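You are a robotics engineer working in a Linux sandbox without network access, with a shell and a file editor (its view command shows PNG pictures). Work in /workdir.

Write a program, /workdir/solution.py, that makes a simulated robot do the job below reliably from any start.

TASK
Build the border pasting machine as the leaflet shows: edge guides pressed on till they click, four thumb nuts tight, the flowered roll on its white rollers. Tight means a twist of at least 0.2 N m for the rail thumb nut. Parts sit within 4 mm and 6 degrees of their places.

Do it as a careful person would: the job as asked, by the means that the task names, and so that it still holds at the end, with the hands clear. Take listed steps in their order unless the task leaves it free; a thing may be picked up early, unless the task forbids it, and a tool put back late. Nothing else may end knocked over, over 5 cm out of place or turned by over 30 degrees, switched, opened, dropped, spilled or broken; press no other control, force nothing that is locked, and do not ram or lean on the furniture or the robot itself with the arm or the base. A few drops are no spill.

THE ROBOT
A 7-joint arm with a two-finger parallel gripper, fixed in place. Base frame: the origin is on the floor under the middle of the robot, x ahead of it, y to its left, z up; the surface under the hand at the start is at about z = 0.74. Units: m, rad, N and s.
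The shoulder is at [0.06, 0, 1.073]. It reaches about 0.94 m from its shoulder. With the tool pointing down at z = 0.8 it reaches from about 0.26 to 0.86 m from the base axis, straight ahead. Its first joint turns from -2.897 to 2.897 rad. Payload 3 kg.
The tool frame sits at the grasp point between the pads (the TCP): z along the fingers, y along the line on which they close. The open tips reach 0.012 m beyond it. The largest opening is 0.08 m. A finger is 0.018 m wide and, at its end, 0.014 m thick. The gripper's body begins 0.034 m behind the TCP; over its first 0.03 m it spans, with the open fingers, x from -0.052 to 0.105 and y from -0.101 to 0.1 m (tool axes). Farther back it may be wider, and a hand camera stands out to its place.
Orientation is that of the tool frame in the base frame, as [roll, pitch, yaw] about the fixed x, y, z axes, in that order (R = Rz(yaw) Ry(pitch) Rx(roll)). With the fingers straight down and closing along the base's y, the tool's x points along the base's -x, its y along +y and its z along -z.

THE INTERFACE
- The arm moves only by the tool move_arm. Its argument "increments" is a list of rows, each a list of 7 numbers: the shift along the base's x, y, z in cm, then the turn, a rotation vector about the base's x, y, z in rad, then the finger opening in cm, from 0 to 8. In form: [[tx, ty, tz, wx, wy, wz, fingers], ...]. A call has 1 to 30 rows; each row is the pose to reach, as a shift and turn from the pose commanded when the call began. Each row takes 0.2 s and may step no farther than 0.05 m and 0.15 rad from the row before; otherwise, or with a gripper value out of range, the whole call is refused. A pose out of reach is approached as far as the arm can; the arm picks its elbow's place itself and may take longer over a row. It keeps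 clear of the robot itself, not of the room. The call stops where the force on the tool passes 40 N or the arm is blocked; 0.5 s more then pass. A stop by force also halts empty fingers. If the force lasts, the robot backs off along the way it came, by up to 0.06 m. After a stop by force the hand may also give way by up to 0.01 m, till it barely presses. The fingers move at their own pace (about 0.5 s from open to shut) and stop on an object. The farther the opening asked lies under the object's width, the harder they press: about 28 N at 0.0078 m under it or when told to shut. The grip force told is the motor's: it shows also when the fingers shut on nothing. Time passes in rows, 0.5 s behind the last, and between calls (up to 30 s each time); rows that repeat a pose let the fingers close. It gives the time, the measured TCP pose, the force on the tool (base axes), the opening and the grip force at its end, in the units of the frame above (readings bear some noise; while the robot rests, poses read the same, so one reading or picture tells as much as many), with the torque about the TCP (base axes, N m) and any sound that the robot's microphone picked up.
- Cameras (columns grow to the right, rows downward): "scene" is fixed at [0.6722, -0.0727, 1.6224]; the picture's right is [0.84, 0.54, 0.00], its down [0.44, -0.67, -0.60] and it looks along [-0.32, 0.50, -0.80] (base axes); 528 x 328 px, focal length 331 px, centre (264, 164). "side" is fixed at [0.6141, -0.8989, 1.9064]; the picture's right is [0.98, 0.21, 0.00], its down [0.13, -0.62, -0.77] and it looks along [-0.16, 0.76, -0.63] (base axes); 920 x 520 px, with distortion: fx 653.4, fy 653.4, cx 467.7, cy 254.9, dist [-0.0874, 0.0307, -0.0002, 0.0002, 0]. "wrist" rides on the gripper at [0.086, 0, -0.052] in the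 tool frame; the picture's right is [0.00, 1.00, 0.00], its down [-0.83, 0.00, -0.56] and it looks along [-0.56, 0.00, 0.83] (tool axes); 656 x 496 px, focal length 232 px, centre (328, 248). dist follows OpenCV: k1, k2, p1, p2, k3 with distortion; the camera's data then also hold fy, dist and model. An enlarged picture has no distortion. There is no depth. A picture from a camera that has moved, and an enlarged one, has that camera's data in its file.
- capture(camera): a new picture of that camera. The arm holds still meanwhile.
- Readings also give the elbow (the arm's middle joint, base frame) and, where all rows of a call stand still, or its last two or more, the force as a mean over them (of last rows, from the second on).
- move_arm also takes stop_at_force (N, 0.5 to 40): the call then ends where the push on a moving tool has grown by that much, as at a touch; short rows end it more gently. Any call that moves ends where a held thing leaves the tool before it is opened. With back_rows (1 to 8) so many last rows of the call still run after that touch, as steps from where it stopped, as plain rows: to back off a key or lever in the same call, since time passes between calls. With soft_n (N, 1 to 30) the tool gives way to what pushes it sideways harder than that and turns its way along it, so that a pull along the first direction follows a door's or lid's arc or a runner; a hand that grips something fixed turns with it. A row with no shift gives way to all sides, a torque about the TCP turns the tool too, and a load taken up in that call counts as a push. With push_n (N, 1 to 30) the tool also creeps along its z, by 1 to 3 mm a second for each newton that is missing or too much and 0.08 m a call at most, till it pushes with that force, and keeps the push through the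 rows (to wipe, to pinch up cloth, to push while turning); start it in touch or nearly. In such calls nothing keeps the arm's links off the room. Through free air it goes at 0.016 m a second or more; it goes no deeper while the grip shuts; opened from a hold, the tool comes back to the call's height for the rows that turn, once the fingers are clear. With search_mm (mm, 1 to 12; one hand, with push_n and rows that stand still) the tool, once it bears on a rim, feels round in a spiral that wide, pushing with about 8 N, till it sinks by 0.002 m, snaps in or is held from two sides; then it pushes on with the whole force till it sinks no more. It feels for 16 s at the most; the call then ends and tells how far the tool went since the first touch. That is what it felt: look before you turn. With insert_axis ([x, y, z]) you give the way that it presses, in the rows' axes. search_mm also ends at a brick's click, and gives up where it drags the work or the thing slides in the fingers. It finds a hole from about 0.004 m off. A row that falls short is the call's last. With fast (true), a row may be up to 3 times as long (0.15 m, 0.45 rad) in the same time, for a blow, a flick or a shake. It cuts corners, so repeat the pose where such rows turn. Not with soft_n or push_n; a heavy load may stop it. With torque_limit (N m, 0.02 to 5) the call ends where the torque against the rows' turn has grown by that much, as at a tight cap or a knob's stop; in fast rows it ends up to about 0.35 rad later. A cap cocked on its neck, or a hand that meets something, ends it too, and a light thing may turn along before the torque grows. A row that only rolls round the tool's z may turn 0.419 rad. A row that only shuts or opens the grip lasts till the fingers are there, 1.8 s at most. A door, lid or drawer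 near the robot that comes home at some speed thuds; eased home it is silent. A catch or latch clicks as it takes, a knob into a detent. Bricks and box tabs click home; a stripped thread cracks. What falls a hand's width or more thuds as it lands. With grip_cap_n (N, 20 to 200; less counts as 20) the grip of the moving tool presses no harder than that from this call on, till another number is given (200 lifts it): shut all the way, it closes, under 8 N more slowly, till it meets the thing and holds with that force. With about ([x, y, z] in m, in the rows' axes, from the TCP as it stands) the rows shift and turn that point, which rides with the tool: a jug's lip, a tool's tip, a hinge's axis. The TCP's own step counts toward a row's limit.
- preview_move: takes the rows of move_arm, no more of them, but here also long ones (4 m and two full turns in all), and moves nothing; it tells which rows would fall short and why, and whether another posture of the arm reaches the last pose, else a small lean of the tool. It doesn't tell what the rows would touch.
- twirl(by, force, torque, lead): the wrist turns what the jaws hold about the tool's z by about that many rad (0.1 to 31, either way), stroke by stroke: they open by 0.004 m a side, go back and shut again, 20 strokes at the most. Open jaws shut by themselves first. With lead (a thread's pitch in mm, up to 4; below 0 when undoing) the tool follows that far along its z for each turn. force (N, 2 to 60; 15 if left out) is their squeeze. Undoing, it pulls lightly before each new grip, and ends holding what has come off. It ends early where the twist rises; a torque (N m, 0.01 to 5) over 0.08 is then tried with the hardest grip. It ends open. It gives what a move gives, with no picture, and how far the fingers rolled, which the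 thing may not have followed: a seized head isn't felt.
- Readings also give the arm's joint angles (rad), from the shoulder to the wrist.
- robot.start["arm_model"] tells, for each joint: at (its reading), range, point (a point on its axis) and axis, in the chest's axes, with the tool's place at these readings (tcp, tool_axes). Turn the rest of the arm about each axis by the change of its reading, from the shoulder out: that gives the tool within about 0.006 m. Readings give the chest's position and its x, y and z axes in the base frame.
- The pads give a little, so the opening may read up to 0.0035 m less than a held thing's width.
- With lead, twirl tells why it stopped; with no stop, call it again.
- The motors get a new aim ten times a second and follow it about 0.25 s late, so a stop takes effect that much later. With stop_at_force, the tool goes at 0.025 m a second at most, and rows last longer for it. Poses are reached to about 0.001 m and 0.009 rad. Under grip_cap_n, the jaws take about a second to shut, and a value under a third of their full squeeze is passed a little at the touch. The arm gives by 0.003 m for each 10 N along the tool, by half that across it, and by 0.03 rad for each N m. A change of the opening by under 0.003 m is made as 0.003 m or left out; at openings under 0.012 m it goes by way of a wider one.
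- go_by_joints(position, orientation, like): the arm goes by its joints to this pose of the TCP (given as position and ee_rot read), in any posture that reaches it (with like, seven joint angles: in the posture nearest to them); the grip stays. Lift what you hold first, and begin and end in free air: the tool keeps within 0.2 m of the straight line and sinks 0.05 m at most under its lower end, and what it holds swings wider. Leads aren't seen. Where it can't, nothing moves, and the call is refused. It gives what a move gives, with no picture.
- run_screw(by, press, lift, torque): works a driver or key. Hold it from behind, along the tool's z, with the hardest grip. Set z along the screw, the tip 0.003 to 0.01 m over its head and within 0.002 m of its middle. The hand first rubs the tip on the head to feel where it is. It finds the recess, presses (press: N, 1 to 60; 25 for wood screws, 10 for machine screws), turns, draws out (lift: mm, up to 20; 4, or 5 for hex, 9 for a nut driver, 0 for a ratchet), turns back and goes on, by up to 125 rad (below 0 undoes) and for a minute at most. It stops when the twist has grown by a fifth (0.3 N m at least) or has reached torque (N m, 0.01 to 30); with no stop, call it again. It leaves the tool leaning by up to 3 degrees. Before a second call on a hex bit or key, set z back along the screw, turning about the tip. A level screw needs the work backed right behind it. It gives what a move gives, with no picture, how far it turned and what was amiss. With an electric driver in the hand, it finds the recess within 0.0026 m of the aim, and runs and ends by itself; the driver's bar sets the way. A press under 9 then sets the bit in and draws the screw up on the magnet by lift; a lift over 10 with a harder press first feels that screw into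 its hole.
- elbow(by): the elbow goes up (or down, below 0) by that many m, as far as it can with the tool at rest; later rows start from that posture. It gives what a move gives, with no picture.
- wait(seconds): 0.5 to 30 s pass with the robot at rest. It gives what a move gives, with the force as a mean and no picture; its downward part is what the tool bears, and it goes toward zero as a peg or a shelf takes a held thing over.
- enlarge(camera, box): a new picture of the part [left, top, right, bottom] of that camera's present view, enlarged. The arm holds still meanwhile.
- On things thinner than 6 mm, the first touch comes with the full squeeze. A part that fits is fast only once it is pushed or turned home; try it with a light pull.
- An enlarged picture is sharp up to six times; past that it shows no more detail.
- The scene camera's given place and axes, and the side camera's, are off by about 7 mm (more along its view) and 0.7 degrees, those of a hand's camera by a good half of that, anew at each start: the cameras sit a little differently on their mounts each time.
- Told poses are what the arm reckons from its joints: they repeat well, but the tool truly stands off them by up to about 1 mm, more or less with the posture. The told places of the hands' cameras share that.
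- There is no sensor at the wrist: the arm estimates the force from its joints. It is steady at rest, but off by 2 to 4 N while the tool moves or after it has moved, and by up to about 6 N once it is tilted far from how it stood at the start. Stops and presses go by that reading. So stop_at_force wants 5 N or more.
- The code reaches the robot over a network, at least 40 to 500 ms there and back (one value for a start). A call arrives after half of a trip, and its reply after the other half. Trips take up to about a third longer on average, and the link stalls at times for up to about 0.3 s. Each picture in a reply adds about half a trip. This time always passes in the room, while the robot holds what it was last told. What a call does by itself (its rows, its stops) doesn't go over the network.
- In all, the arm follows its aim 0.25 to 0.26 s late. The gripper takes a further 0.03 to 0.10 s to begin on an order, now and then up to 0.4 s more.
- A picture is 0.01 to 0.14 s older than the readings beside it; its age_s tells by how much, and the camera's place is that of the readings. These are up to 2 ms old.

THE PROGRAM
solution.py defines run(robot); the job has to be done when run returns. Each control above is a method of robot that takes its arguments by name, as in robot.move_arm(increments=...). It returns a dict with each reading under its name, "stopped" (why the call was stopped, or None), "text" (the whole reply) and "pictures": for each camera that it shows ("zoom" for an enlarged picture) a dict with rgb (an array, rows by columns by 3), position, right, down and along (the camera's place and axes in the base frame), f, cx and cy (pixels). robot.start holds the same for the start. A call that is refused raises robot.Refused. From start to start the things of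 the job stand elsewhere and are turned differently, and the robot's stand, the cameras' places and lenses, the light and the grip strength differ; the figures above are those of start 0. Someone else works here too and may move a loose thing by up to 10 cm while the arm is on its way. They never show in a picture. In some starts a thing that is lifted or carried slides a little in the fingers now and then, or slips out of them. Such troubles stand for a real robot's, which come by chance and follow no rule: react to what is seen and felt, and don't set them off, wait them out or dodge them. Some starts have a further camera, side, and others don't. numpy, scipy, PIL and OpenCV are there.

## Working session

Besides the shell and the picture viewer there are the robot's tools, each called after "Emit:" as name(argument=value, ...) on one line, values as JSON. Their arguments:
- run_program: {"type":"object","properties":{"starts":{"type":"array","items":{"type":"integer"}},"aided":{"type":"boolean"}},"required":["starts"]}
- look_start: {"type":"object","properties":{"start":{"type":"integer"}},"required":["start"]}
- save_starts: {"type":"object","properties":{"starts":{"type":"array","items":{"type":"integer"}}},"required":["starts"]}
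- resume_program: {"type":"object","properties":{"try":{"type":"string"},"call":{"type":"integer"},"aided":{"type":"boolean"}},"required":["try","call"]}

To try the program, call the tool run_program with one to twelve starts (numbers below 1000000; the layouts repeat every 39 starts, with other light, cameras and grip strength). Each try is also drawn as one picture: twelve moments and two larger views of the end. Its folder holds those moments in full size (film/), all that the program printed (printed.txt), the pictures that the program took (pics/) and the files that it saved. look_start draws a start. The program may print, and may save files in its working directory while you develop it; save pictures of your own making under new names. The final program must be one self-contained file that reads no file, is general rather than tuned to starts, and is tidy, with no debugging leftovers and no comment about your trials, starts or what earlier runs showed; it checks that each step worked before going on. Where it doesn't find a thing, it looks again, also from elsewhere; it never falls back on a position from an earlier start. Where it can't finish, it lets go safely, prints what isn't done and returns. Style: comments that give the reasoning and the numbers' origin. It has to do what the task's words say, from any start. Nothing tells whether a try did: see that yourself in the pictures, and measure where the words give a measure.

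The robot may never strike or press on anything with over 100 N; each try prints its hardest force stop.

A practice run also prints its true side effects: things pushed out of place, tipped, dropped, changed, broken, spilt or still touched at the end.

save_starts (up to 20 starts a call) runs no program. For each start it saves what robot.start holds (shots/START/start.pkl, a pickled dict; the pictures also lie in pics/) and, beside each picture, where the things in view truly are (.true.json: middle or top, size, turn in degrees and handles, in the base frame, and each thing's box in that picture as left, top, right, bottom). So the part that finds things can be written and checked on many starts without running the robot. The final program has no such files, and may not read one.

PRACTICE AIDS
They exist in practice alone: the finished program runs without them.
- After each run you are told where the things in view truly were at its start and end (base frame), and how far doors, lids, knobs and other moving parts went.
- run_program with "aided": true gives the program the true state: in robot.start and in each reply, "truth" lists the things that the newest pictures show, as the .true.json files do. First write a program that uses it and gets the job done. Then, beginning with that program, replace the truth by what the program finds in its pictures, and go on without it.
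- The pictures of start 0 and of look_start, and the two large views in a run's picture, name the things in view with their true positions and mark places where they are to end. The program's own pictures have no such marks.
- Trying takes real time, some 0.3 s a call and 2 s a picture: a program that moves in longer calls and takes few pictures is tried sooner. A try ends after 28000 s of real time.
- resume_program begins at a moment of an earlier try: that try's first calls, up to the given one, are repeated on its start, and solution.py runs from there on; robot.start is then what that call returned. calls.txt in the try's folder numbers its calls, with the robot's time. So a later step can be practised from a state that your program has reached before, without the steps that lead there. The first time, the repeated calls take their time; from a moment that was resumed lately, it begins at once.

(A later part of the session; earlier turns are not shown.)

```bash
cd /workdir && cat src/20_vision.py src/25_search.py src/28_kinds.py
```

```text
# ---------------------------------------------------------------- pictures

class View:
    """A picture with its camera's pose (x right, y down, z along the view)."""

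    def __init__(self, picture, mount=np.eye(4), balance=(1, 1, 1)):
        axes = np.column_stack([picture['right'], picture['down'], picture['along']])
        self.told = pose(Rotation.from_matrix(axes).as_matrix(), np.asarray(picture['position']) * 1000)
        self.camera = self.told @ mount
        self.f, self.centre = picture['f'], np.array([picture['cx'], picture['cy']])
        self.rgb = cv2.GaussianBlur(picture['rgb'].astype(np.float32), (0, 0), 0.8)
        self.size = np.array(self.rgb.shape[1::-1])
        self.screens = []  # (shape, pose) of the hand, which hides what lies behind it
        self.tint(balance)

    def tint(self, gain):
        """Balance the colours, and undo the camera's own exposure where it shows enough bench."""
        self.rgb *= np.float32(gain)
        rgb = self.rgb[::4, ::4] + 1
        bench = np.all(np.abs(rgb / rgb[..., 1:2] - BENCH_RGB / BENCH_RGB[1]) < 0.05, axis=2)
        if bench.mean() > 0.1:
            self.rgb *= np.float32(np.clip(BENCH_RGB[1] / np.median(rgb[bench][:, 1]), 0.75, 1.4))
        self.maps = {}

    @property
    def eye(self):
        return self.camera[:3, 3]

    def depth(self, points):
        return (points - self.eye) @ self.camera[:3, 2]

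    def project(self, points):
        local = apply(inv(self.camera), points)
        return self.centre + self.f * local[..., :2] / np.maximum(local[..., 2:], 1.0)

    def shows(self, points, border=0):
        pixels = self.project(points)
        return np.all((pixels > border) & (pixels < self.size - border), axis=-1)

    def ray(self, pixels):
        pixels = (np.asarray(pixels, float) - self.centre) / self.f
        return unit(np.concatenate([pixels, np.ones_like(pixels[..., :1])], -1) @ self.camera[:3, :3].T)

    def at_height(self, pixels, z):
        rays = self.ray(pixels)
        return self.eye + rays * (z - self.eye[2]) / np.minimum(rays[..., 2:], -1e-3)

    @staticmethod
    def sample(image, pixels, outside=0):
        grid = (pixels - 0.5).astype(np.float32)  # a pixel's middle lies at its index plus a half
        return cv2.remap(image, grid[..., 0], grid[..., 1], cv2.INTER_LINEAR,
                         borderValue=(outside,) * 3)

    def likeness(self, colour):
        if colour not in self.maps:
            self.maps[colour] = colour_likeness(self.rgb, colour)
        return self.maps[colour]

    def uncovered(self, others=()):
        """For each pixel, whether it shows the bench's level past the hand and these things."""
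        if others or 'uncovered' not in self.maps:
            pixels = np.dstack(np.meshgrid(*(np.arange(2, side, 4) for side in self.size)))
            points = self.at_height(pixels, BENCH + 14).reshape(-1, 3)
            hidden = self.ray(pixels)[..., 2].ravel() > -0.3  # too shallow to tell a place
            for shape, where in [*self.screens, *others]:
                hidden |= shape.hides(apply(inv(where), self.eye), apply(inv(where), points),
                                      9.0 if shape is LEAFLET else 1.5)  # its place is known least well
            self.maps['uncovered'] = cv2.resize(np.float32(~hidden).reshape(pixels.shape[:2]), tuple(self.size))
        return self.maps['uncovered']


class Edges:
    """The edges of a posed shape in one view, with the picture's contrast across each of them."""

    STEPS = np.arange(-14, 15)

    def __init__(self, view, shape, colour, where, reach, others):
        eye = apply(inv(where), view.eye)
        points, tangents, outward = shape.outline(eye)
        world = apply(where, points)
        tangents, outward = tangents @ where[:3, :3].T, outward @ where[:3, :3].T
        pixels = view.project(world)
        along = (view.project(world + 0.1 * tangents) - pixels) * 10
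        # One sample in every five pixels: closer ones tell nothing new.
        walked = np.cumsum(np.minimum(np.linalg.norm(along, axis=1) * shape.spacing / 5, 1))
        keep = np.flatnonzero((np.diff(walked // 1, prepend=-1) > 0) & view.shows(world, 4))
        keep = keep[~shape.hides(eye, points[keep], -0.2)]
        for other, its_pose in [*view.screens, *others]:
            back = inv(its_pose)
            keep = keep[~other.hides(apply(back, view.eye), apply(back, world[keep]), 0.3)]
        self.count = len(keep)
        if not self.count:
            return
        self.world, pixels, along = world[keep], pixels[keep], unit(along[keep])
        across = along[:, ::-1] * (1, -1)
        # Pixels moved across the edge for each mm that the point moves along the base axes.
        pull = np.stack([((view.project(self.world + 0.1 * axis) - pixels) * across).sum(1) * 10
                         for axis in (X, Y, Z)], axis=1)
        side = (pull * outward[keep]).sum(1)
        flip = np.where(side < 0, -1, 1)[:, None]
        across, self.pull = across * flip, pull * flip
        self.rim = np.abs(side) > 1e-6
        self.scale = np.linalg.norm(self.pull, axis=1)
        self.pixels, self.across = pixels, across
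        self.stride = np.maximum(self.scale * reach / 12, 0.5)
        offsets = self.stride[:, None] * self.STEPS
        track = pixels[:, None] + offsets[..., None] * across[:, None]
        track = np.clip(track, 2.5, view.size - 2.5)
        profile = sum(view.sample(view.rgb, track + k * along[:, None]) for k in (-1.5, 0, 1.5)) / 3
        self.contrast = np.linalg.norm(np.gradient(profile, axis=1), axis=2)
        self.contrast /= np.minimum(self.stride, 1.5)[:, None]
        self.strength = self.contrast ** 2 / (1 + self.contrast / 12)  # keen edges mustn't outshout
        # An outline has the thing's colour on its inner side, and seldom on its outer side.
        gap = (np.maximum(self.stride, 3)[:, None] * across)[:, None]
        self.inner, outer = (view.sample(view.likeness(colour), track + k * gap) for k in (-1, 1))
        self.strength *= np.where(self.rim[:, None], (0.1 + self.inner) * (1.3 - outer), 0.6)

    def match(self, moved, spread):
        """Offsets (px) and weights of the edges near where the samples now lie."""
        offsets = self.stride[:, None] * self.STEPS
        width = np.maximum(spread * self.scale, 1.2)
        near = np.exp(-0.5 * ((offsets - moved[:, None]) / width[:, None]) ** 2)
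        peak = self.strength >= ndimage.maximum_filter1d(self.strength, 3, axis=1)
        best = np.clip((self.strength * peak * near).argmax(1), 1, len(self.STEPS) - 2)
        rows = np.arange(self.count)
        left, top, right = (self.contrast[rows, best + k] for k in (-1, 0, 1))
        vertex = np.clip(0.5 * (right - left) / np.maximum(2 * top - left - right, 1e-3), -1, 1)
        found = (self.strength * peak * near)[rows, best]
        return offsets[rows, best] + vertex * self.stride, found / (found + 4), width


def fit(shape, colour, where, views, reach=4.0, shift=30.0, turn=1.0, others=(), prior=None,
        axes=np.eye(3), slack=0.7):
    """The pose at which the shape's edges lie on the pictures' edges, and how well they do (0..1).

    The search narrows from `reach` mm. `shift` and `turn` tell how far, along and about the
    `axes`, the pose is believed to lie from `prior` (from `where` if there is none). Each view
    may be off by `slack` on its own, as the arm truly stands off its told poses."""
    prior = where if prior is None else prior
    both = np.kron(np.eye(2), axes)
    belief = np.eye(6 + 3 * len(views)) / slack ** 2
    belief[:6, :6] = both / np.r_[np.ones(3) * shift, np.ones(3) * turn] ** 2 @ both.T
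    offs = np.zeros((len(views), 3))
    for span in [reach * k for k in (1, 0.7, 0.45, 0.25) if reach * k > 1] + [1.0, 0.6]:
        seen = []
        for view, off, own in zip(views, offs, np.eye(len(views))):
            edges = Edges(view, shape, colour, shifted(where, off), span, others)
            if edges.count:
                seen.append((edges, np.c_[edges.pull, np.cross(edges.world - where[:3, 3], edges.pull),
                                          np.kron(own, edges.pull)]))
        if not seen:
            return where, 0.0
        step, stray = np.zeros(len(belief)), np.r_[difference(where, prior), offs.ravel()]
        for spread in span * np.array([0.7, 0.5, 0.35, 0.25]):
            normal, push = belief.copy(), -belief @ stray
            for edges, slope in seen:
                offset, weight, width = edges.match(slope @ step, spread)
                weight = weight / (width ** 2 + (offset - slope @ step) ** 2)
                normal += slope.T @ (slope * weight[:, None])
                push += slope.T @ (offset * weight)
            step = np.linalg.solve(normal, push)
        where, offs = nudged(where, step[:6]), offs + step[6:].reshape(-1, 3)
    hits = []
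    for edges, slope in seen:
        offset, weight, width = edges.match(slope @ step, 0.35)
        hits.append(weight * (np.abs(offset - slope @ step) < width))
    hits = np.concatenate(hits)
    return where, float(hits.sum() / (len(hits) + 10))  # a few samples alone prove little


# ---------------------------------------------------------------- searching by colour

def patch(xs, ys, z, spacing=4.0):
    """Points that fill a level rectangle."""
    axes = [np.linspace(a, b, int((b - a) / spacing) + 1) for a, b in (xs, ys)]
    return np.array([(x, y, z) for x, y in itertools.product(*axes)])


def border(half_x, half_y, z):
    return np.vstack([patch((-half_x, half_x), (y, y), z) for y in (-half_y, half_y)]
                     + [patch((x, x), (-half_y, half_y), z) for x in (-half_x, half_x)])


class Pattern:
    """Points (x, y, height over the bench) at which a thing shows its colour, and points round it
    at which it doesn't. It looks the same again after a turn by `period`."""

    def __init__(self, colour, inside, outside, period=np.pi, cell=2.0):
        self.colour, self.period, self.cell = colour, period, cell
        self.points = np.vstack([inside, outside])
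        self.weights = np.r_[np.full(len(inside), 1 / len(inside)), np.full(len(outside), -1 / len(outside))]

    def search(self, views, area, half, least):
        """(score, pose on the bench) of the places that match, the best first. The area is a
        rectangle with these half sides round a pose."""
        reach = np.linalg.norm(self.points[:, :2], axis=1).max()
        rim = int(reach / self.cell) + 2
        grid = level_grid(area, np.array(half) + rim * self.cell, self.cell)
        layers = {z: mosaic(views, self.colour, grid, BENCH + z) for z in np.unique(self.points[:, 2])}
        best, best_yaw = np.full(grid.shape[:2], -1.0), np.zeros(grid.shape[:2])
        turns = int(self.period / min(0.4, 2.5 * self.cell / reach)) + 1
        for yaw in np.arange(turns) * self.period / turns:
            cells = (self.points @ spin(Z * yaw).T / self.cell).round().astype(int) + rim
            score = 0
            for z, layer in layers.items():
                kernel, level = np.zeros((2 * rim + 1,) * 2, np.float32), self.points[:, 2] == z
                np.add.at(kernel, (cells[level, 1], cells[level, 0]), self.weights[level])
                score = score + cv2.filter2D(layer, -1, kernel)
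            best_yaw[score > best] = yaw + heading(area[:3, 0])
            best = np.maximum(best, score)
        inner = np.s_[rim:-rim, rim:-rim]
        best, best_yaw, grid = best[inner], best_yaw[inner], grid[inner]
        peaks = np.argwhere((best > least) & (best == ndimage.maximum_filter(best, 9)))
        found = [(best[i, j], flat(*grid[i, j], BENCH, best_yaw[i, j])) for i, j in peaks]
        return sorted(found, key=lambda sighting: -sighting[0])


def level_grid(area, half, cell):
    steps = np.dstack(np.meshgrid(*(np.arange(-side, side + cell, cell) for side in half)))
    return area[:2, 3] + steps @ spin(Z * heading(area[:3, 0]))[:2, :2].T


def mosaic(views, colour, grid, z):
    """A colour's likeness on a level grid: the mean of the views that show each point, in which
    near and steep ones count most."""
    points = np.dstack([grid, np.full(grid.shape[:2], z)])
    total, weights = 0, 1e-4
    for view in views:
        pixels = view.project(points)
        weight = view.sample(view.uncovered(), pixels) * (400 / np.linalg.norm(points - view.eye, axis=2)) ** 3
        total, weights = total + weight * view.sample(view.likeness(colour), pixels), weights + weight
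    return (total / weights).astype(np.float32)


FRAME_PATTERN = Pattern(
    'green', np.vstack([patch((-120, 120), (-70, 70), 10, 20), *(patch((-122, 122), (y, y), 68) for y in (-70, 70))]),
    np.vstack([border(145, 97, 0), border(145, 97, 68)]), cell=5.0)
LEAFLET_PATTERN = Pattern(
    'white', np.vstack([patch((-200, 200), (y, y), z) for y, z in [(-88, 12), (-38, 80), (13, 150)]]),
    np.vstack([patch((-200, 200), (-112, -112), 0),
               *([(x, y, z)] * 15 for x in (-225, 225) for y, z in [(-88, 12), (-38, 80), (13, 150)])]),
    period=2 * np.pi, cell=6.0)


# ---------------------------------------------------------------- kinds of parts

TIP = 12.0                          # the fingers' reach beyond the TCP
DOWN = np.diag([1.0, -1.0, -1.0])   # the tool pointing down, its camera toward +x
ON_SIDE = spin(Y * np.pi / 2)       # lays a part's z along x
ON_BACK = spin(X * np.pi / 2)       # lays a part's z along y


def turns_about(axis, degrees):
    return [pose(spin(axis * angle * DEG)) for angle in degrees]


def combined(first, second):
    return [a @ b for a in first for b in second]


def level(z, rot=None):
    return pose(rot, z * Z)


END_FOR_END = turns_about(Z, (0, 180))
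EITHER_WAY_UP = combined(END_FOR_END, turns_about(X, (0, 180)))
ROLLING = combined(END_FOR_END, turns_about(X, range(-30, 31, 5)))
SPINNING = turns_about(Z, range(0, 360, 10))
ANY_AXIS = [pose(spin(Z * 2.4 * k) @ spin(Y * np.arccos(1 - k / 20))) for k in range(41)]  # 32 deg apart


class Grip:
    """The tool's pose in a part's axes, the width between the pads, and how second-rate it is.
    `comings` are the poses from which the closing fingers bring the part into this grip."""

    def __init__(self, tool, width, cost):
        self.tool, self.width, self.cost, self.comings = tool, width, cost, tool[None]

    def or_turned(self, axis, degrees, about):
        """The fingers square a part that lies askew by these angles about a point."""
        self.comings = pose(None, about) @ np.array(turns_about(axis, degrees)) @ pose(None, -about) @ self.tool
        return self


def pinches(places, width, depths, leans=(0, 8, -8, 16, -16, 25, -25), about=np.eye(4)):
    """Grips from above that close along y, then turned by `about`; the first place and depth are
    the best. A depth is how far the tips reach past the place, a lean lowers the camera's side."""
    grips = []
    for (i, place), (j, depth), lean in itertools.product(enumerate(places), enumerate(depths), leans):
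        rot = spin(Y * lean * DEG) @ DOWN
        grips.append(Grip(about @ pose(rot, place + (depth - TIP) * rot[:, 2]), width,
                          0.7 * i + j + abs(lean - leans[0]) / 10))
    return grips


class Halt:
    """A way to set a part down halfway. It is let go in one of the (cost, pose) stances over a
    place and falls into its `rest`. The places are in the frame's axes; with none, any spot will do."""

    def __init__(self, rest, stances, places=()):
        self.rest, self.stances, self.places = rest, stances, places


def on_the_flat(shape, rot=np.eye(3), leans=(0,)):
    """Set down on a level spot, leaning by angles from which it rights itself."""
    corners = np.vstack([corners for corners, _ in shape.solids])
    stances = [(lean / 4, level(-(corners @ tilted[2]).min(), tilted))
               for lean in leans for tilted in [spin(Y * lean * DEG) @ rot]]
    return Halt(stances[0][1], stances)


def in_a_wide_slot():
    """The hand can't turn a flat wiper right up: its body would be in the bench. But a wide slot
    takes the wiper's edge at a slant, 5 deep, and stands it up when it is let go."""
    stances = [(lean / 4, pose(tilted, (0, 1.5, WALL_TOP - 5) + 13 * tilted[:, 2]))
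               for lean in (20, 25, 30, 35, 40) for tilted in [spin(X * lean * DEG)]]
    places = [flat(x, 0, 0, yaw * DEG) for x, width, bottom in SLOTS if width > 5 and bottom > 40 for yaw in (90, -90)]
    return Halt(level(WALL_TOP - 10), stances, places)


class Kind:
    """`sights` pairs the patterns by which a part is found with its poses over a pattern's place.
    `twins` are the turns that leave it as it was, and `axis` is the one about which it is round.
    It is built in with one of its `grips`; `turning_grips` bring it to its `halts`, of which the
    first is the nearest to its seat. `guesses` are the turns to try when it is looked at closely.
    Where its neighbours keep the fingers up, it may be let go in its slots, `drops` over its seat."""

    def __init__(self, name, count, shape, colour, sights, twins, grips, axis=None,
                 turning_grips=(), halts=None, guesses=(np.eye(4),), drops=(0,)):
        self.name, self.count, self.shape, self.colour, self.sights = name, count, shape, colour, sights
        self.twins, self.axis, self.guesses = np.array(twins), axis, guesses
        self.grips, self.turning_grips, self.halts = grips, list(turning_grips), halts or [on_the_flat(shape)]
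        self.seatings = [(0.4 * drop, level(drop)) for drop in drops]
        self.skin = shape.skin(4.0)
        self.half = np.abs(self.skin).max(0)

    def squared(self, where):
        """The pose of a round part, spun so that its y is level."""
        if self.axis is None:
            return where
        axis = where[:3, :3] @ self.axis
        level = np.cross(Z, axis)
        if np.linalg.norm(level) < 0.02:
            return where
        turn = np.arctan2(np.cross(where[:3, 1], level) @ axis, where[:3, 1] @ level)
        return where @ pose(spin(self.axis * turn))


def oblong(colour, inner, outer, z):
    return Pattern(colour, patch((-inner[0], inner[0]), (-inner[1], inner[1]), z, 3), border(*outer, z))


def rings(radii, z):
    return np.vstack([radius * Shape.spokes(Z, 24) + z * Z for radius in radii])


def banded(z):
    """The roll's pale middle between its two dark bands; its axis lies at this height."""
    def arcs(xs):
        return [(x, y, z + up) for x in xs for y, up in [(0, 24), (-7, 24), (7, 24), (-14, 20), (14, 20)]]
    return Pattern('white', np.array(arcs(range(-32, 33, 4))),
                   np.vstack([arcs([-39, -38, 38, 39] * 3), border(58, 42, z)]))


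def along(*stations):
    return [station * X for station in stations]


def askew(places, width):
    """Grips across a round part's z, at all angles to it."""
    return [grip for lean in range(-120, 121, 10) if lean for grip in pinches(places, width, (6, 3.5, 1.5), (lean,))]


def by_the_ends(width):
    """Grips along a round part's z, also with the fingers' edges alone."""
    return pinches(along(0, 4, -4, 8, -8), width, (5, 2.5), (0,), pose(ON_BACK))


PASTE = Kind('paste roller', 1, roller_shape(21.9, 56, 63), 'red',
             [(oblong('red', (52, 17), (68, 31), 36), [level(36), level(26)])],
             ROLLING, pinches(along(0, 15, -15), 43.8, (12, 9, 6)), X)
PRESS = Kind('press roller', 1, roller_shape(10, 63), 'black',
             [(oblong('black', (59, 6), (70, 17), 22), [level(24), level(14)])],
             ROLLING, pinches(along(0, 15, -15), 20, (8, 6, 4.5)), X, drops=(0, 2, 4, 6))
IDLER = Kind('white roller', 2, roller_shape(8, 63), 'white',
             [(oblong('white', (59, 4), (82, 15), 21), [level(22), level(12)])],
             ROLLING, pinches(along(0, 15, -15), 16, (8, 6, 4.5)), X, drops=(0, 2, 4, 6))
ROLL = Kind('flowered roll', 1, roll_shape(), 'white',
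            [(banded(33), [level(33)]), (banded(25), [level(25)])],
            ROLLING, pinches(along(0, 10, -10), 50, (12, 9, 6)), X)
RAIL = Kind('rail', 2, rail_shape(), 'white',
            [(oblong('white', (124, 4), (136, 14), 23), [level(20), level(10)])],
            EITHER_WAY_UP, pinches(along(28, 36, 45), 16, (3, 2), (0, 8, -8, 16)))
TROUGH = Kind('trough', 1, trough_shape(), 'white',
              [(oblong('white', (56, 44), (75, 63), 24), [level(20), level(14)])],
              END_FOR_END, pinches([(x, y, 12.5) for x in (10, 22, 0, 34) for y in (49.5, -49.5)], 3, (13, 10)))
WIPER = Kind('wiper', 1, wiper_shape(), 'yellow',
             [(oblong('yellow', (74, 1), (92, 14), 25), [level(24), level(15)]),
              (oblong('yellow', (74, 10), (88, 20), 11), [level(9, ON_BACK)])],
             EITHER_WAY_UP, [grip.or_turned(X, range(-30, 31, 10), 9 * Z)
                             for grip in pinches([13 * Z + x * X for x in (0, 15, -15, 30, -30)], 3.8, (12, 9, 6.5))],
             turning_grips=pinches(along(0, 15, -15, 30, -30, 45, -45, 58, -58), 26, (5, 3.5, 2, 0.5),
                                   (0, 4, -4, 10, -10), pose(ON_BACK)),
             halts=[in_a_wide_slot(), on_the_flat(wiper_shape(), ON_BACK)],
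             guesses=turns_about(X, range(0, 180, 30)), drops=(0, 2, 4, 6))
GUIDE = Kind('edge guide', 2, guide_shape(), 'blue',
             [(oblong('blue', (10, 4), (21, 15), 13), [level(13, ON_SIDE)])],
             SPINNING, pinches([14 * Z], 15, (16, 13), (0,)), Z, askew([4 * Z, 0 * Z, 10 * Z, -10 * Z], 15) + by_the_ends(28),
             [on_the_flat(guide_shape(), leans=(0, 5, 10, 15)),  # it topples at 28 degrees
              on_the_flat(guide_shape(), ON_SIDE)], ANY_AXIS)
NUT = Kind('thumb nut', 4, nut_shape(), 'brass',
           [(Pattern('brass', rings((6, 8, 10), 16), rings((19, 22), 16), period=0), [level(13)])],
           SPINNING, pinches([2 * Z], 25.5, (7, 5), (0,)), Z, askew([2 * Z], 25.5) + by_the_ends(14),
           [on_the_flat(nut_shape(), leans=(0, 5, 10, 15, 20)),  # it stays aslant from 38 degrees
            on_the_flat(nut_shape(), ON_SIDE, (0, -5, -10))], ANY_AXIS)
KINDS = [TROUGH, RAIL, IDLER, PASTE, PRESS, ROLL, WIPER, GUIDE, NUT]  # look-alikes: the larger first

# Where parts lie on their boards, which tells how the boards lie: kind, x, y and heading.
HOMES = [(ROLLER_BOARD, [(kind, x, -56, np.pi / 2)
                         for kind, (x, _) in zip((PASTE, PRESS, IDLER, IDLER), CRADLES)]),
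         (RAIL_BOARD, [(RAIL, 0, -66.6, 0), (RAIL, 0, -23.4, 0)])]

# The leaflet's steps: each part's pose in the frame's axes. Rollers lie in their slots on axles of
# radius 4; the roll, of radius 25, lies on the white rollers, of radius 8 and 42 apart.
ACROSS = np.pi / 2
STEPS = [(TROUGH, flat(52, 0, FLOOR + 12.5, ACROSS)),
         (PASTE, flat(SLOTS[3][0], 0, SLOTS[3][2] + 4, ACROSS)),
         (WIPER, flat(SLOTS[4][0], 0, SLOTS[4][2] + 13, ACROSS)),
         (PRESS, flat(SLOTS[2][0], 0, SLOTS[2][2] + 4, ACROSS)),
         *((IDLER, flat(x, 0, bottom + 4, ACROSS)) for x, _, bottom in (SLOTS[1], SLOTS[0])),
         *((GUIDE, flat(BAR_X, y, BAR_TOP + 14, 0)) for y in (-PEG_Y, PEG_Y)),
         *((RAIL, flat(0, y, WALL_TOP + 4, 0)) for y in (-STUD_Y, STUD_Y)),
         *((NUT, flat(x, y, WALL_TOP + 8 + 7, 0)) for x in (-STUD_X, STUD_X) for y in (-STUD_Y, STUD_Y)),
         (ROLL, flat(-67, 0, SLOTS[0][2] + 4 + np.sqrt(33 ** 2 - 21 ** 2), ACROSS))]
```

```bash
cd /workdir && cat src/30_arm.py src/35_camera.py src/40_bench.py
```

```text
# ---------------------------------------------------------------- the hand and the arm
# The hand's outline was measured in pictures of it; it agrees with the sizes that are given.


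def fingers_shape(opening):
    shape = Shape()
    levels = [(9, 14.5, TIP), (9, 14.5, -6), (10.5, 25.5, -24), (10.5, 25.5, -34)]  # x, thickness, z
    for side, part in itertools.product((-1, 1), (levels[:2], levels[1:])):
        shape.solid([(x * k, side * (opening / 2 + y), z)
                     for x, thickness, z in part for k in (-1, 1) for y in (0, thickness)])
    return shape


def slab(outline, half):
    return [(x, y, -behind) for x, behind in outline for y in (-half, half)]


PALM = Shape().solid(slab([(-17, 34), (17, 34), (28, 95), (28, 110), (-28, 110), (-28, 95)], 101))
FITTINGS = (Shape().solid(slab([(96, 50), (110, 70), (90, 83), (76, 63)], 12))   # camera
            .solid(slab([(28, 90), (80, 68), (84, 78), (32, 100)], 8))           # its stalk
            .block((-52, -20), (-18, 18), (-82, -45))                            # plug
            .turned([(48, -260), (48, -110)]))                                   # wrist
BODY_SKIN = np.vstack([PALM.skin(7.0), FITTINGS.skin(7.0)])
FINGER_SKIN = fingers_shape(20.0).skin(3.0)


@functools.cache
def hand_skin(opening):
    """Points on the hand, and the room that each must keep: the fingertips are placed to about a
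    millimetre, while the body, which is known less well, swings with each error of angle."""
    fingers = FINGER_SKIN + np.outer(np.sign(FINGER_SKIN[:, 1]) * (opening - 20) / 2, Y)
    return (np.vstack([fingers, BODY_SKIN]),
            np.r_[np.where(fingers[:, 2] > -10, 1.0, 1.5), np.full(len(BODY_SKIN), 4.0)])


def tilt_and_yaw(tool):
    """The tool's lean from straight down (a rotation vector) and its camera side's heading."""
    lean = swing(-Z, tool[:3, 2])
    return Rotation.from_matrix(lean).as_rotvec(), heading(lean.T @ tool[:3, 0])


def leaning(tilt, yaw, at):
    return pose(spin(tilt) @ spin(Z * yaw) @ DOWN, at)


class Arm:
    """The robot's last readings, its reach and its moves."""

    def __init__(self, robot):
        self.robot = robot
        self.note(robot.start)
        self.opening = 80.0
        model = robot.start['arm_model']
        chest = pose(np.array(robot.start['chest axes']).T, np.array(robot.start['chest position']) * 1000)
        self.points = apply(chest, np.array(model['point']) * 1000)
        self.axes = unit(np.array(model['axis']) @ chest[:3, :3].T)
        self.zero, self.zero_tool = self.joints, self.tool
        self.limits = np.array(model['range']).T + [[0.1], [-0.1]]
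        self.limits[0, 3] = 0.62  # short of the stretched elbow, where the arm can't be steered
        self.crosses = np.cross(np.eye(3), self.axes[:, None])

    def note(self, reply):
        self.tool = pose(Rotation.from_euler('xyz', reply['ee_rot']).as_matrix(),
                         np.array(reply['position']) * 1000)
        self.width = reply['gripper_width'] * 1000
        self.force = np.array(reply['contact_force'])
        self.joints = np.array(reply['joint angles'])
        self.stopped, self.text = reply['stopped'], reply['text']
        return reply

    def azimuth(self, point):
        return heading(point - self.points[0])

    def chain(self, joints):
        """The joints' points and axes, and the tool's pose."""
        turns = (joints - self.zero)[:, None, None]
        turns = np.eye(3) + np.sin(turns) * self.crosses + (1 - np.cos(turns)) * self.crosses @ self.crosses
        moved, points, axes = np.eye(4), [], []
        for point, axis, turn in zip(self.points, self.axes, turns):
            points.append(apply(moved, point))
            axes.append(moved[:3, :3] @ axis)
            moved = moved @ pose(turn, point - turn @ point)
        return np.array(points), np.array(axes), moved @ self.zero_tool

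    def posture(self, tool):
        """Joint angles for a pose with the elbow straight up, or None where it is out of reach."""
        azimuth = self.azimuth(tool[:3, 3] - 200 * tool[:3, 2])
        joints = np.array([azimuth, 0.4, 0, 1.7, 0, 1.0, wrap(azimuth - tilt_and_yaw(tool)[1] + np.pi)])
        scale, used = np.r_[1, 1, 1, 300, 300, 300], [0, 1, 3, 4, 5, 6]
        for _ in range(20):
            points, axes, reached = self.chain(joints)
            miss = difference(tool, reached) * scale
            if np.linalg.norm(miss) < 0.5:
                low, high = self.limits
                joints[6] = wrap(joints[6] - (low[6] + high[6]) / 2) + (low[6] + high[6]) / 2
                return joints if np.all((joints > low) & (joints < high)) else None
            slope = (np.c_[np.cross(axes, reached[:3, 3] - points), axes] * scale)[used]
            step = np.linalg.solve(slope @ slope.T + 100 * np.eye(6), slope @ miss)
            joints[used] += step / max(1, np.abs(step).max() / 0.5)
        return None

    def forearm(self, joints):
        """Middles of balls of 85 mm radius that hold the forearm and the wrist."""
        points = self.chain(joints)[0]
        return points[3] + np.outer(np.linspace(0.2, 1, 5), points[4] - points[3])

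    def sweep(self, start, end, stride=30.0):
        """Poses from one to another, turning the way round that the last joint allows."""
        (tilt_a, yaw_a), (tilt_b, yaw_b) = tilt_and_yaw(start), tilt_and_yaw(end)
        joints = self.posture(end)
        turn = wrap(self.azimuth(end[:3, 3]) - self.azimuth(start[:3, 3])) - (joints[6] - self.joints[6])
        turn += wrap(yaw_b - yaw_a - turn)
        shift = end[:3, 3] - start[:3, 3]
        count = int(max(np.linalg.norm(shift) / stride, np.linalg.norm([*(tilt_b - tilt_a), turn]) / 0.1)) + 1
        return [leaning(tilt_a + k * (tilt_b - tilt_a), yaw_a + k * turn, start[:3, 3] + k * shift)
                for k in np.linspace(0, 1, count + 1)]

    def follow(self, way, stride=30.0, **options):
        """Go through poses, `stride` mm a row at most. Tells whether the arm got through.

        Rows count from the pose last commanded; reckoning them from the measured one takes the
        arm's standing error out with each call."""
        rows = []
        for a, b in zip([self.tool, *way], way):
            step = difference(b, a)
            count = int(max(np.linalg.norm(step[:3]) / stride, np.linalg.norm(step[3:]) / 0.11)) + 1
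            rows += [nudged(a, step * (k + 1) / count) for k in range(count)]
        while rows:
            steps = [difference(row, self.tool) for row in rows[:30]]
            steps = list(itertools.takewhile(lambda s: np.linalg.norm(s[3:]) < 2.3, steps))
            self.send(steps, **options)
            if self.stopped or np.linalg.norm(difference(rows[len(steps) - 1], self.tool)[:3]) > 8:
                return False
            rows = rows[len(steps):]
        return True

    def send(self, steps, **options):
        rows = [[float(v) for v in (*step[:3] / 10, *step[3:], self.opening / 10)] for step in steps]
        return self.note(self.robot.move_arm(increments=rows, **options))

    def settle(self, tool):
        """Take up the last tenths of a millimetre and of a degree."""
        for _ in range(3):
            miss = difference(tool, self.tool)
            if np.linalg.norm(miss[:3]) < 0.25 and np.linalg.norm(miss[3:]) < 0.0015:
                break
            self.follow([tool, tool])

    def set_opening(self, opening):
        self.opening = float(np.clip(opening, 0, 80))
        self.send([np.zeros(6)] * 3)


# ---------------------------------------------------------------- the hand's camera

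def pads_shape():
    """The edges of the black pads that the camera sees with the fingers wide open."""
    shape = Shape(0.5)
    for k in (-1, 1):
        shape.line((9.1, 49.55 * k, -4.5), (9.1, 49.55 * k, 8.5), X, 0.01 * k * Y - X)
        shape.line((8.3, 43 * k, 10.15), (8.3, 48.5 * k, 10.15), X, 0.01 * Z - X)
        shape.line((9.1, 43 * k, -5.65), (9.1, 48 * k, -5.65), X, -Z)
        shape.line((-9, 43 * k, -5.5), (-9, 48 * k, -5.5), -Z, Z - 0.01 * X)
    return shape


class Camera:
    """Takes the pictures, and learns how the camera truly sits on the hand and how it tints."""

    def __init__(self, arm):
        self.arm = arm
        self.lens = View(arm.robot.start['pictures']['wrist'])
        self.seat = inv(arm.tool) @ self.lens.told
        self.mount, self.balance = np.eye(4), np.ones(3)

    def picture(self, points):
        """A picture from where the hand is, enlarged as far as it still holds these points."""
        lens = self.lens
        lens.camera = self.arm.tool @ self.seat @ self.mount
        pixels = np.clip(lens.project(points), 0, lens.size)
        size = lens.size * np.clip((np.ptp(pixels, axis=0) / lens.size).max(), 1 / 6, 1)
        corner = np.clip((pixels.min(0) + pixels.max(0) - size) / 2, 0, lens.size - size)
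        reply = self.arm.robot.enlarge(camera='wrist', box=[int(v) for v in (*corner, *(corner + size))])
        view = View(reply['pictures']['zoom'], self.mount, self.balance)
        view.screens = [(fingers_shape(self.arm.width), self.arm.tool), (PALM, self.arm.tool)]
        return view

    def viewpoint(self, target, distance, side, slant):
        """The tool's pose that sees a target from a heading, `slant` off the vertical. The target
        lies 22 degrees off the tool's z, in the middle of what the fingers leave free."""
        rot = spin(Z * side) @ spin(Y * (slant - 22 * DEG)) @ DOWN
        eye = target + distance * (np.sin(slant) * toward(side) + np.cos(slant) * Z)
        return pose(rot, eye - rot @ self.seat[:3, 3])

    def learn_tint(self, views, points):
        """Balance the colours on points of which most lie on the bare bench."""
        rgb = np.vstack([view.sample(view.rgb, view.project(points[view.shows(points)])[None])[0]
                         for view in views if view.shows(points).any()]) + 1
        ratios = rgb / rgb[:, 1:2] / (BENCH_RGB / BENCH_RGB[1])
        gain = 1 / np.median(ratios[np.all(np.abs(ratios - 1) < 0.2, axis=1)], axis=0)
        self.balance = self.balance * gain
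        for view in views:
            view.tint(gain)

    def learn_mount(self, views, frame, pads_view, tool):
        """Find the mount with which the pads lie on the tool and views of the frame from all
        sides agree; gives the frame's pose. The pads fix the camera's place, the frame its turn."""
        def samples(shape, colour, where, view, **beliefs):
            seen, quality = fit(shape, colour, where, [view], 10, **beliefs)
            seen, quality = fit(shape, colour, seen, [view], 3, **beliefs)
            edges = Edges(view, shape, colour, seen, 1, ())
            return [(view, apply(inv(seen), edges.world), edges)] if quality > 0.4 else []

        def offsets(found, where, mount):
            for view, points, edges in found:
                view.camera = view.told @ mount
                off = ((view.project(apply(where, points)) - edges.pixels) * edges.across).sum(1)
                yield off / np.median(edges.scale) / np.sqrt(len(off))

        def misses(guess):
            mount, where = nudged(np.eye(4), guess[:6]), nudged(frame, guess[6:])
            # Each in its expected error: the mount's given one, the arm's own in a view of the
            # frame, that of the pads' edges, and that of a frame standing flat on the bench.
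            return np.r_[guess[:6] / np.repeat([4, 0.008], 3), np.hstack([*offsets(sides, where, mount)]) / 0.2,
                         np.hstack([[], *offsets(pads, tool, mount)]) / 0.01,
                         where[2, 3] - BENCH, where[:2, 2] / 0.002]

        pads_view.screens = []
        pads = samples(pads_shape(), 'black', tool, pads_view, shift=6, turn=1e-3)
        sides = [found for view in views for found in samples(FRAME, 'green', frame, view)]
        if len(sides) < 2:
            raise Trouble('the frame could not be measured')
        guess = least_squares(misses, np.zeros(12), x_scale=np.tile(np.repeat([1, 0.002], 3), 2)).x
        self.mount = nudged(np.eye(4), guess[:6])
        return nudged(frame, guess[6:])


# ---------------------------------------------------------------- the bench and ways over it

UPRIGHT = {'shift': (30, 30, 0.5), 'turn': (0.002, 0.002, 1)}  # beliefs for what stands flat
TALLEST = 270.0  # the leaflet's height


def corners_round(middle, half, yaw=0.0):
    return middle + np.array(list(itertools.product(*((-h, h) for h in half)))) @ spin(Z * yaw).T


def gaps(points, things, most=20.0):
    """How far each point is from the nearest of these (shape, pose), up to `most`."""
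    found = np.full(len(points), float(most))
    for shape, where in things:
        found = np.minimum(found, shape.distance((points - where[:3, 3]) @ where[:3, :3], most))
    return found


def room(tool, opening, things, most=20.0, every=1):
    """How much more room the hand has at a pose than it must keep."""
    points, margins = (values[::every] for values in hand_skin(round(opening)))
    return (gaps(apply(tool, points), things, most + margins.max()) - margins).min()


def around(point, radius, things):
    return [thing for thing in things if gaps(point[None], [thing], radius)[0] < radius]


class Part:
    def __init__(self, kind, where, score=0.0):
        self.kind, self.pose, self.score = kind, where, score
        self.grip = None  # its pose in the tool's axes, while it is held
        self.seat = None  # its pose in the frame's axes, once it is built in

    def covers(self, point):
        """Whether a point lies in, over or under the part."""
        plumb = apply(inv(self.pose), point + np.outer(np.arange(-30, 31, 3), Z))
        return np.all(np.abs(plumb) < self.kind.half + 3, axis=1).any()


class Bench:
    """What stands where, and how the hand gets about between it."""

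    def __init__(self, robot):
        self.arm = Arm(robot)
        self.camera = Camera(self.arm)
        self.frame = self.top = None
        self.fixtures = [(BENCH_SLAB, flat(0, 0, TALLEST, 0))]  # till it is known what stands there
        self.parts = []
        self.load = None  # the part in the hand

    def place_of(self, part):
        if part is self.load:
            return self.arm.tool @ part.grip
        return part.pose if part.seat is None else self.frame @ part.seat

    def things(self, but=None):
        found = self.fixtures + [(part.kind.shape, self.place_of(part))
                                 for part in self.parts if part not in (but, self.load)]
        return found if self.frame is None else [*found, (FRAME, self.frame)]

    def reachable(self, tool):
        joints = self.arm.posture(tool)
        return joints is not None and gaps(self.arm.forearm(joints), self.fixtures, 90).min() > 85

    def in_sight(self, tool, target, things):
        sight = np.linspace(target, apply(tool, self.camera.seat[:3, 3]), 60)[3:]
        return gaps(sight, things, 5).min() > 1

    def clear(self, tool, things, margin):
        """Whether the hand and its load pass everything by a margin."""
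        load = self.load
        return (room(tool, self.arm.opening if load is None else self.arm.width + 2, things, margin) >= margin
                and (load is None or gaps(apply(tool @ load.grip, load.kind.skin), things, margin).min() >= margin))

    def travel(self, goal):
        """Go up, across and down, no higher than it takes to pass everything by 12 mm."""
        arm, start, things = self.arm, self.arm.tool, self.things()
        for height in min(start[2, 3], goal[2, 3]) + np.array([0, 20, 40, 65, 95, 130, 180, 240, 310]):
            ends = [shifted(end, Z * max(0, height - end[2, 3])) for end in (start, goal)]
            if arm.posture(ends[1]) is None:
                continue
            way = arm.sweep(*ends, stride=25)
            if all(self.clear(tool, things, 12) for tool in way):
                # A repeated pose keeps the arm, which lags, from cutting a corner.
                if not arm.follow([way[0], *way, way[-1], goal, goal], stride=40 if self.load is None else 26):
                    raise Trouble(f'the arm was held up on its way ({arm.stopped})')
                return
        raise Trouble('no clear way was found')

    def view(self, target, distances, half, turns=(0,), slants=(15, 25, 35, 45), but=None):
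        """A picture of the box round a target, from the first viewpoint that is free and from which
        nothing `but` one part hides it. Turns and slants are in degrees; the turns count from the
        side that faces the robot."""
        facing = self.arm.azimuth(target) + np.pi
        for distance, turn, slant in itertools.product(distances, turns, slants):
            tool = self.camera.viewpoint(target, distance, facing + turn * DEG, slant * DEG)
            if (self.clear(tool, self.things(), 15) and self.reachable(tool)
                    and (but is None or self.in_sight(tool, target, self.things(but)))):
                self.travel(tool)
                return self.camera.picture(corners_round(target, half, facing))
        return None

    def overview(self, x, y):
        return self.view(np.array([x, y, BENCH]), [430], (230, 290, 0))

    def close_views(self, part):
        """Pictures of a part from two sides, the nearer side first."""
        reach = np.linalg.norm(part.kind.half) + 10
        distances, half = np.array([130, 180, 260]) + reach, (reach, reach, 0)
        sides = sorted([(-40, -75, -110, -10), (40, 75, 110, 150, 10)],
                       key=lambda turns: abs(turns[0] * DEG + self.arm.joints[6]))
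        middle = self.place_of(part)[:3, 3]
        views = [self.view(middle, distances, half, turns, (35, 22, 45, 8), part) for turns in sides]
        return [view for view in views if view]
```

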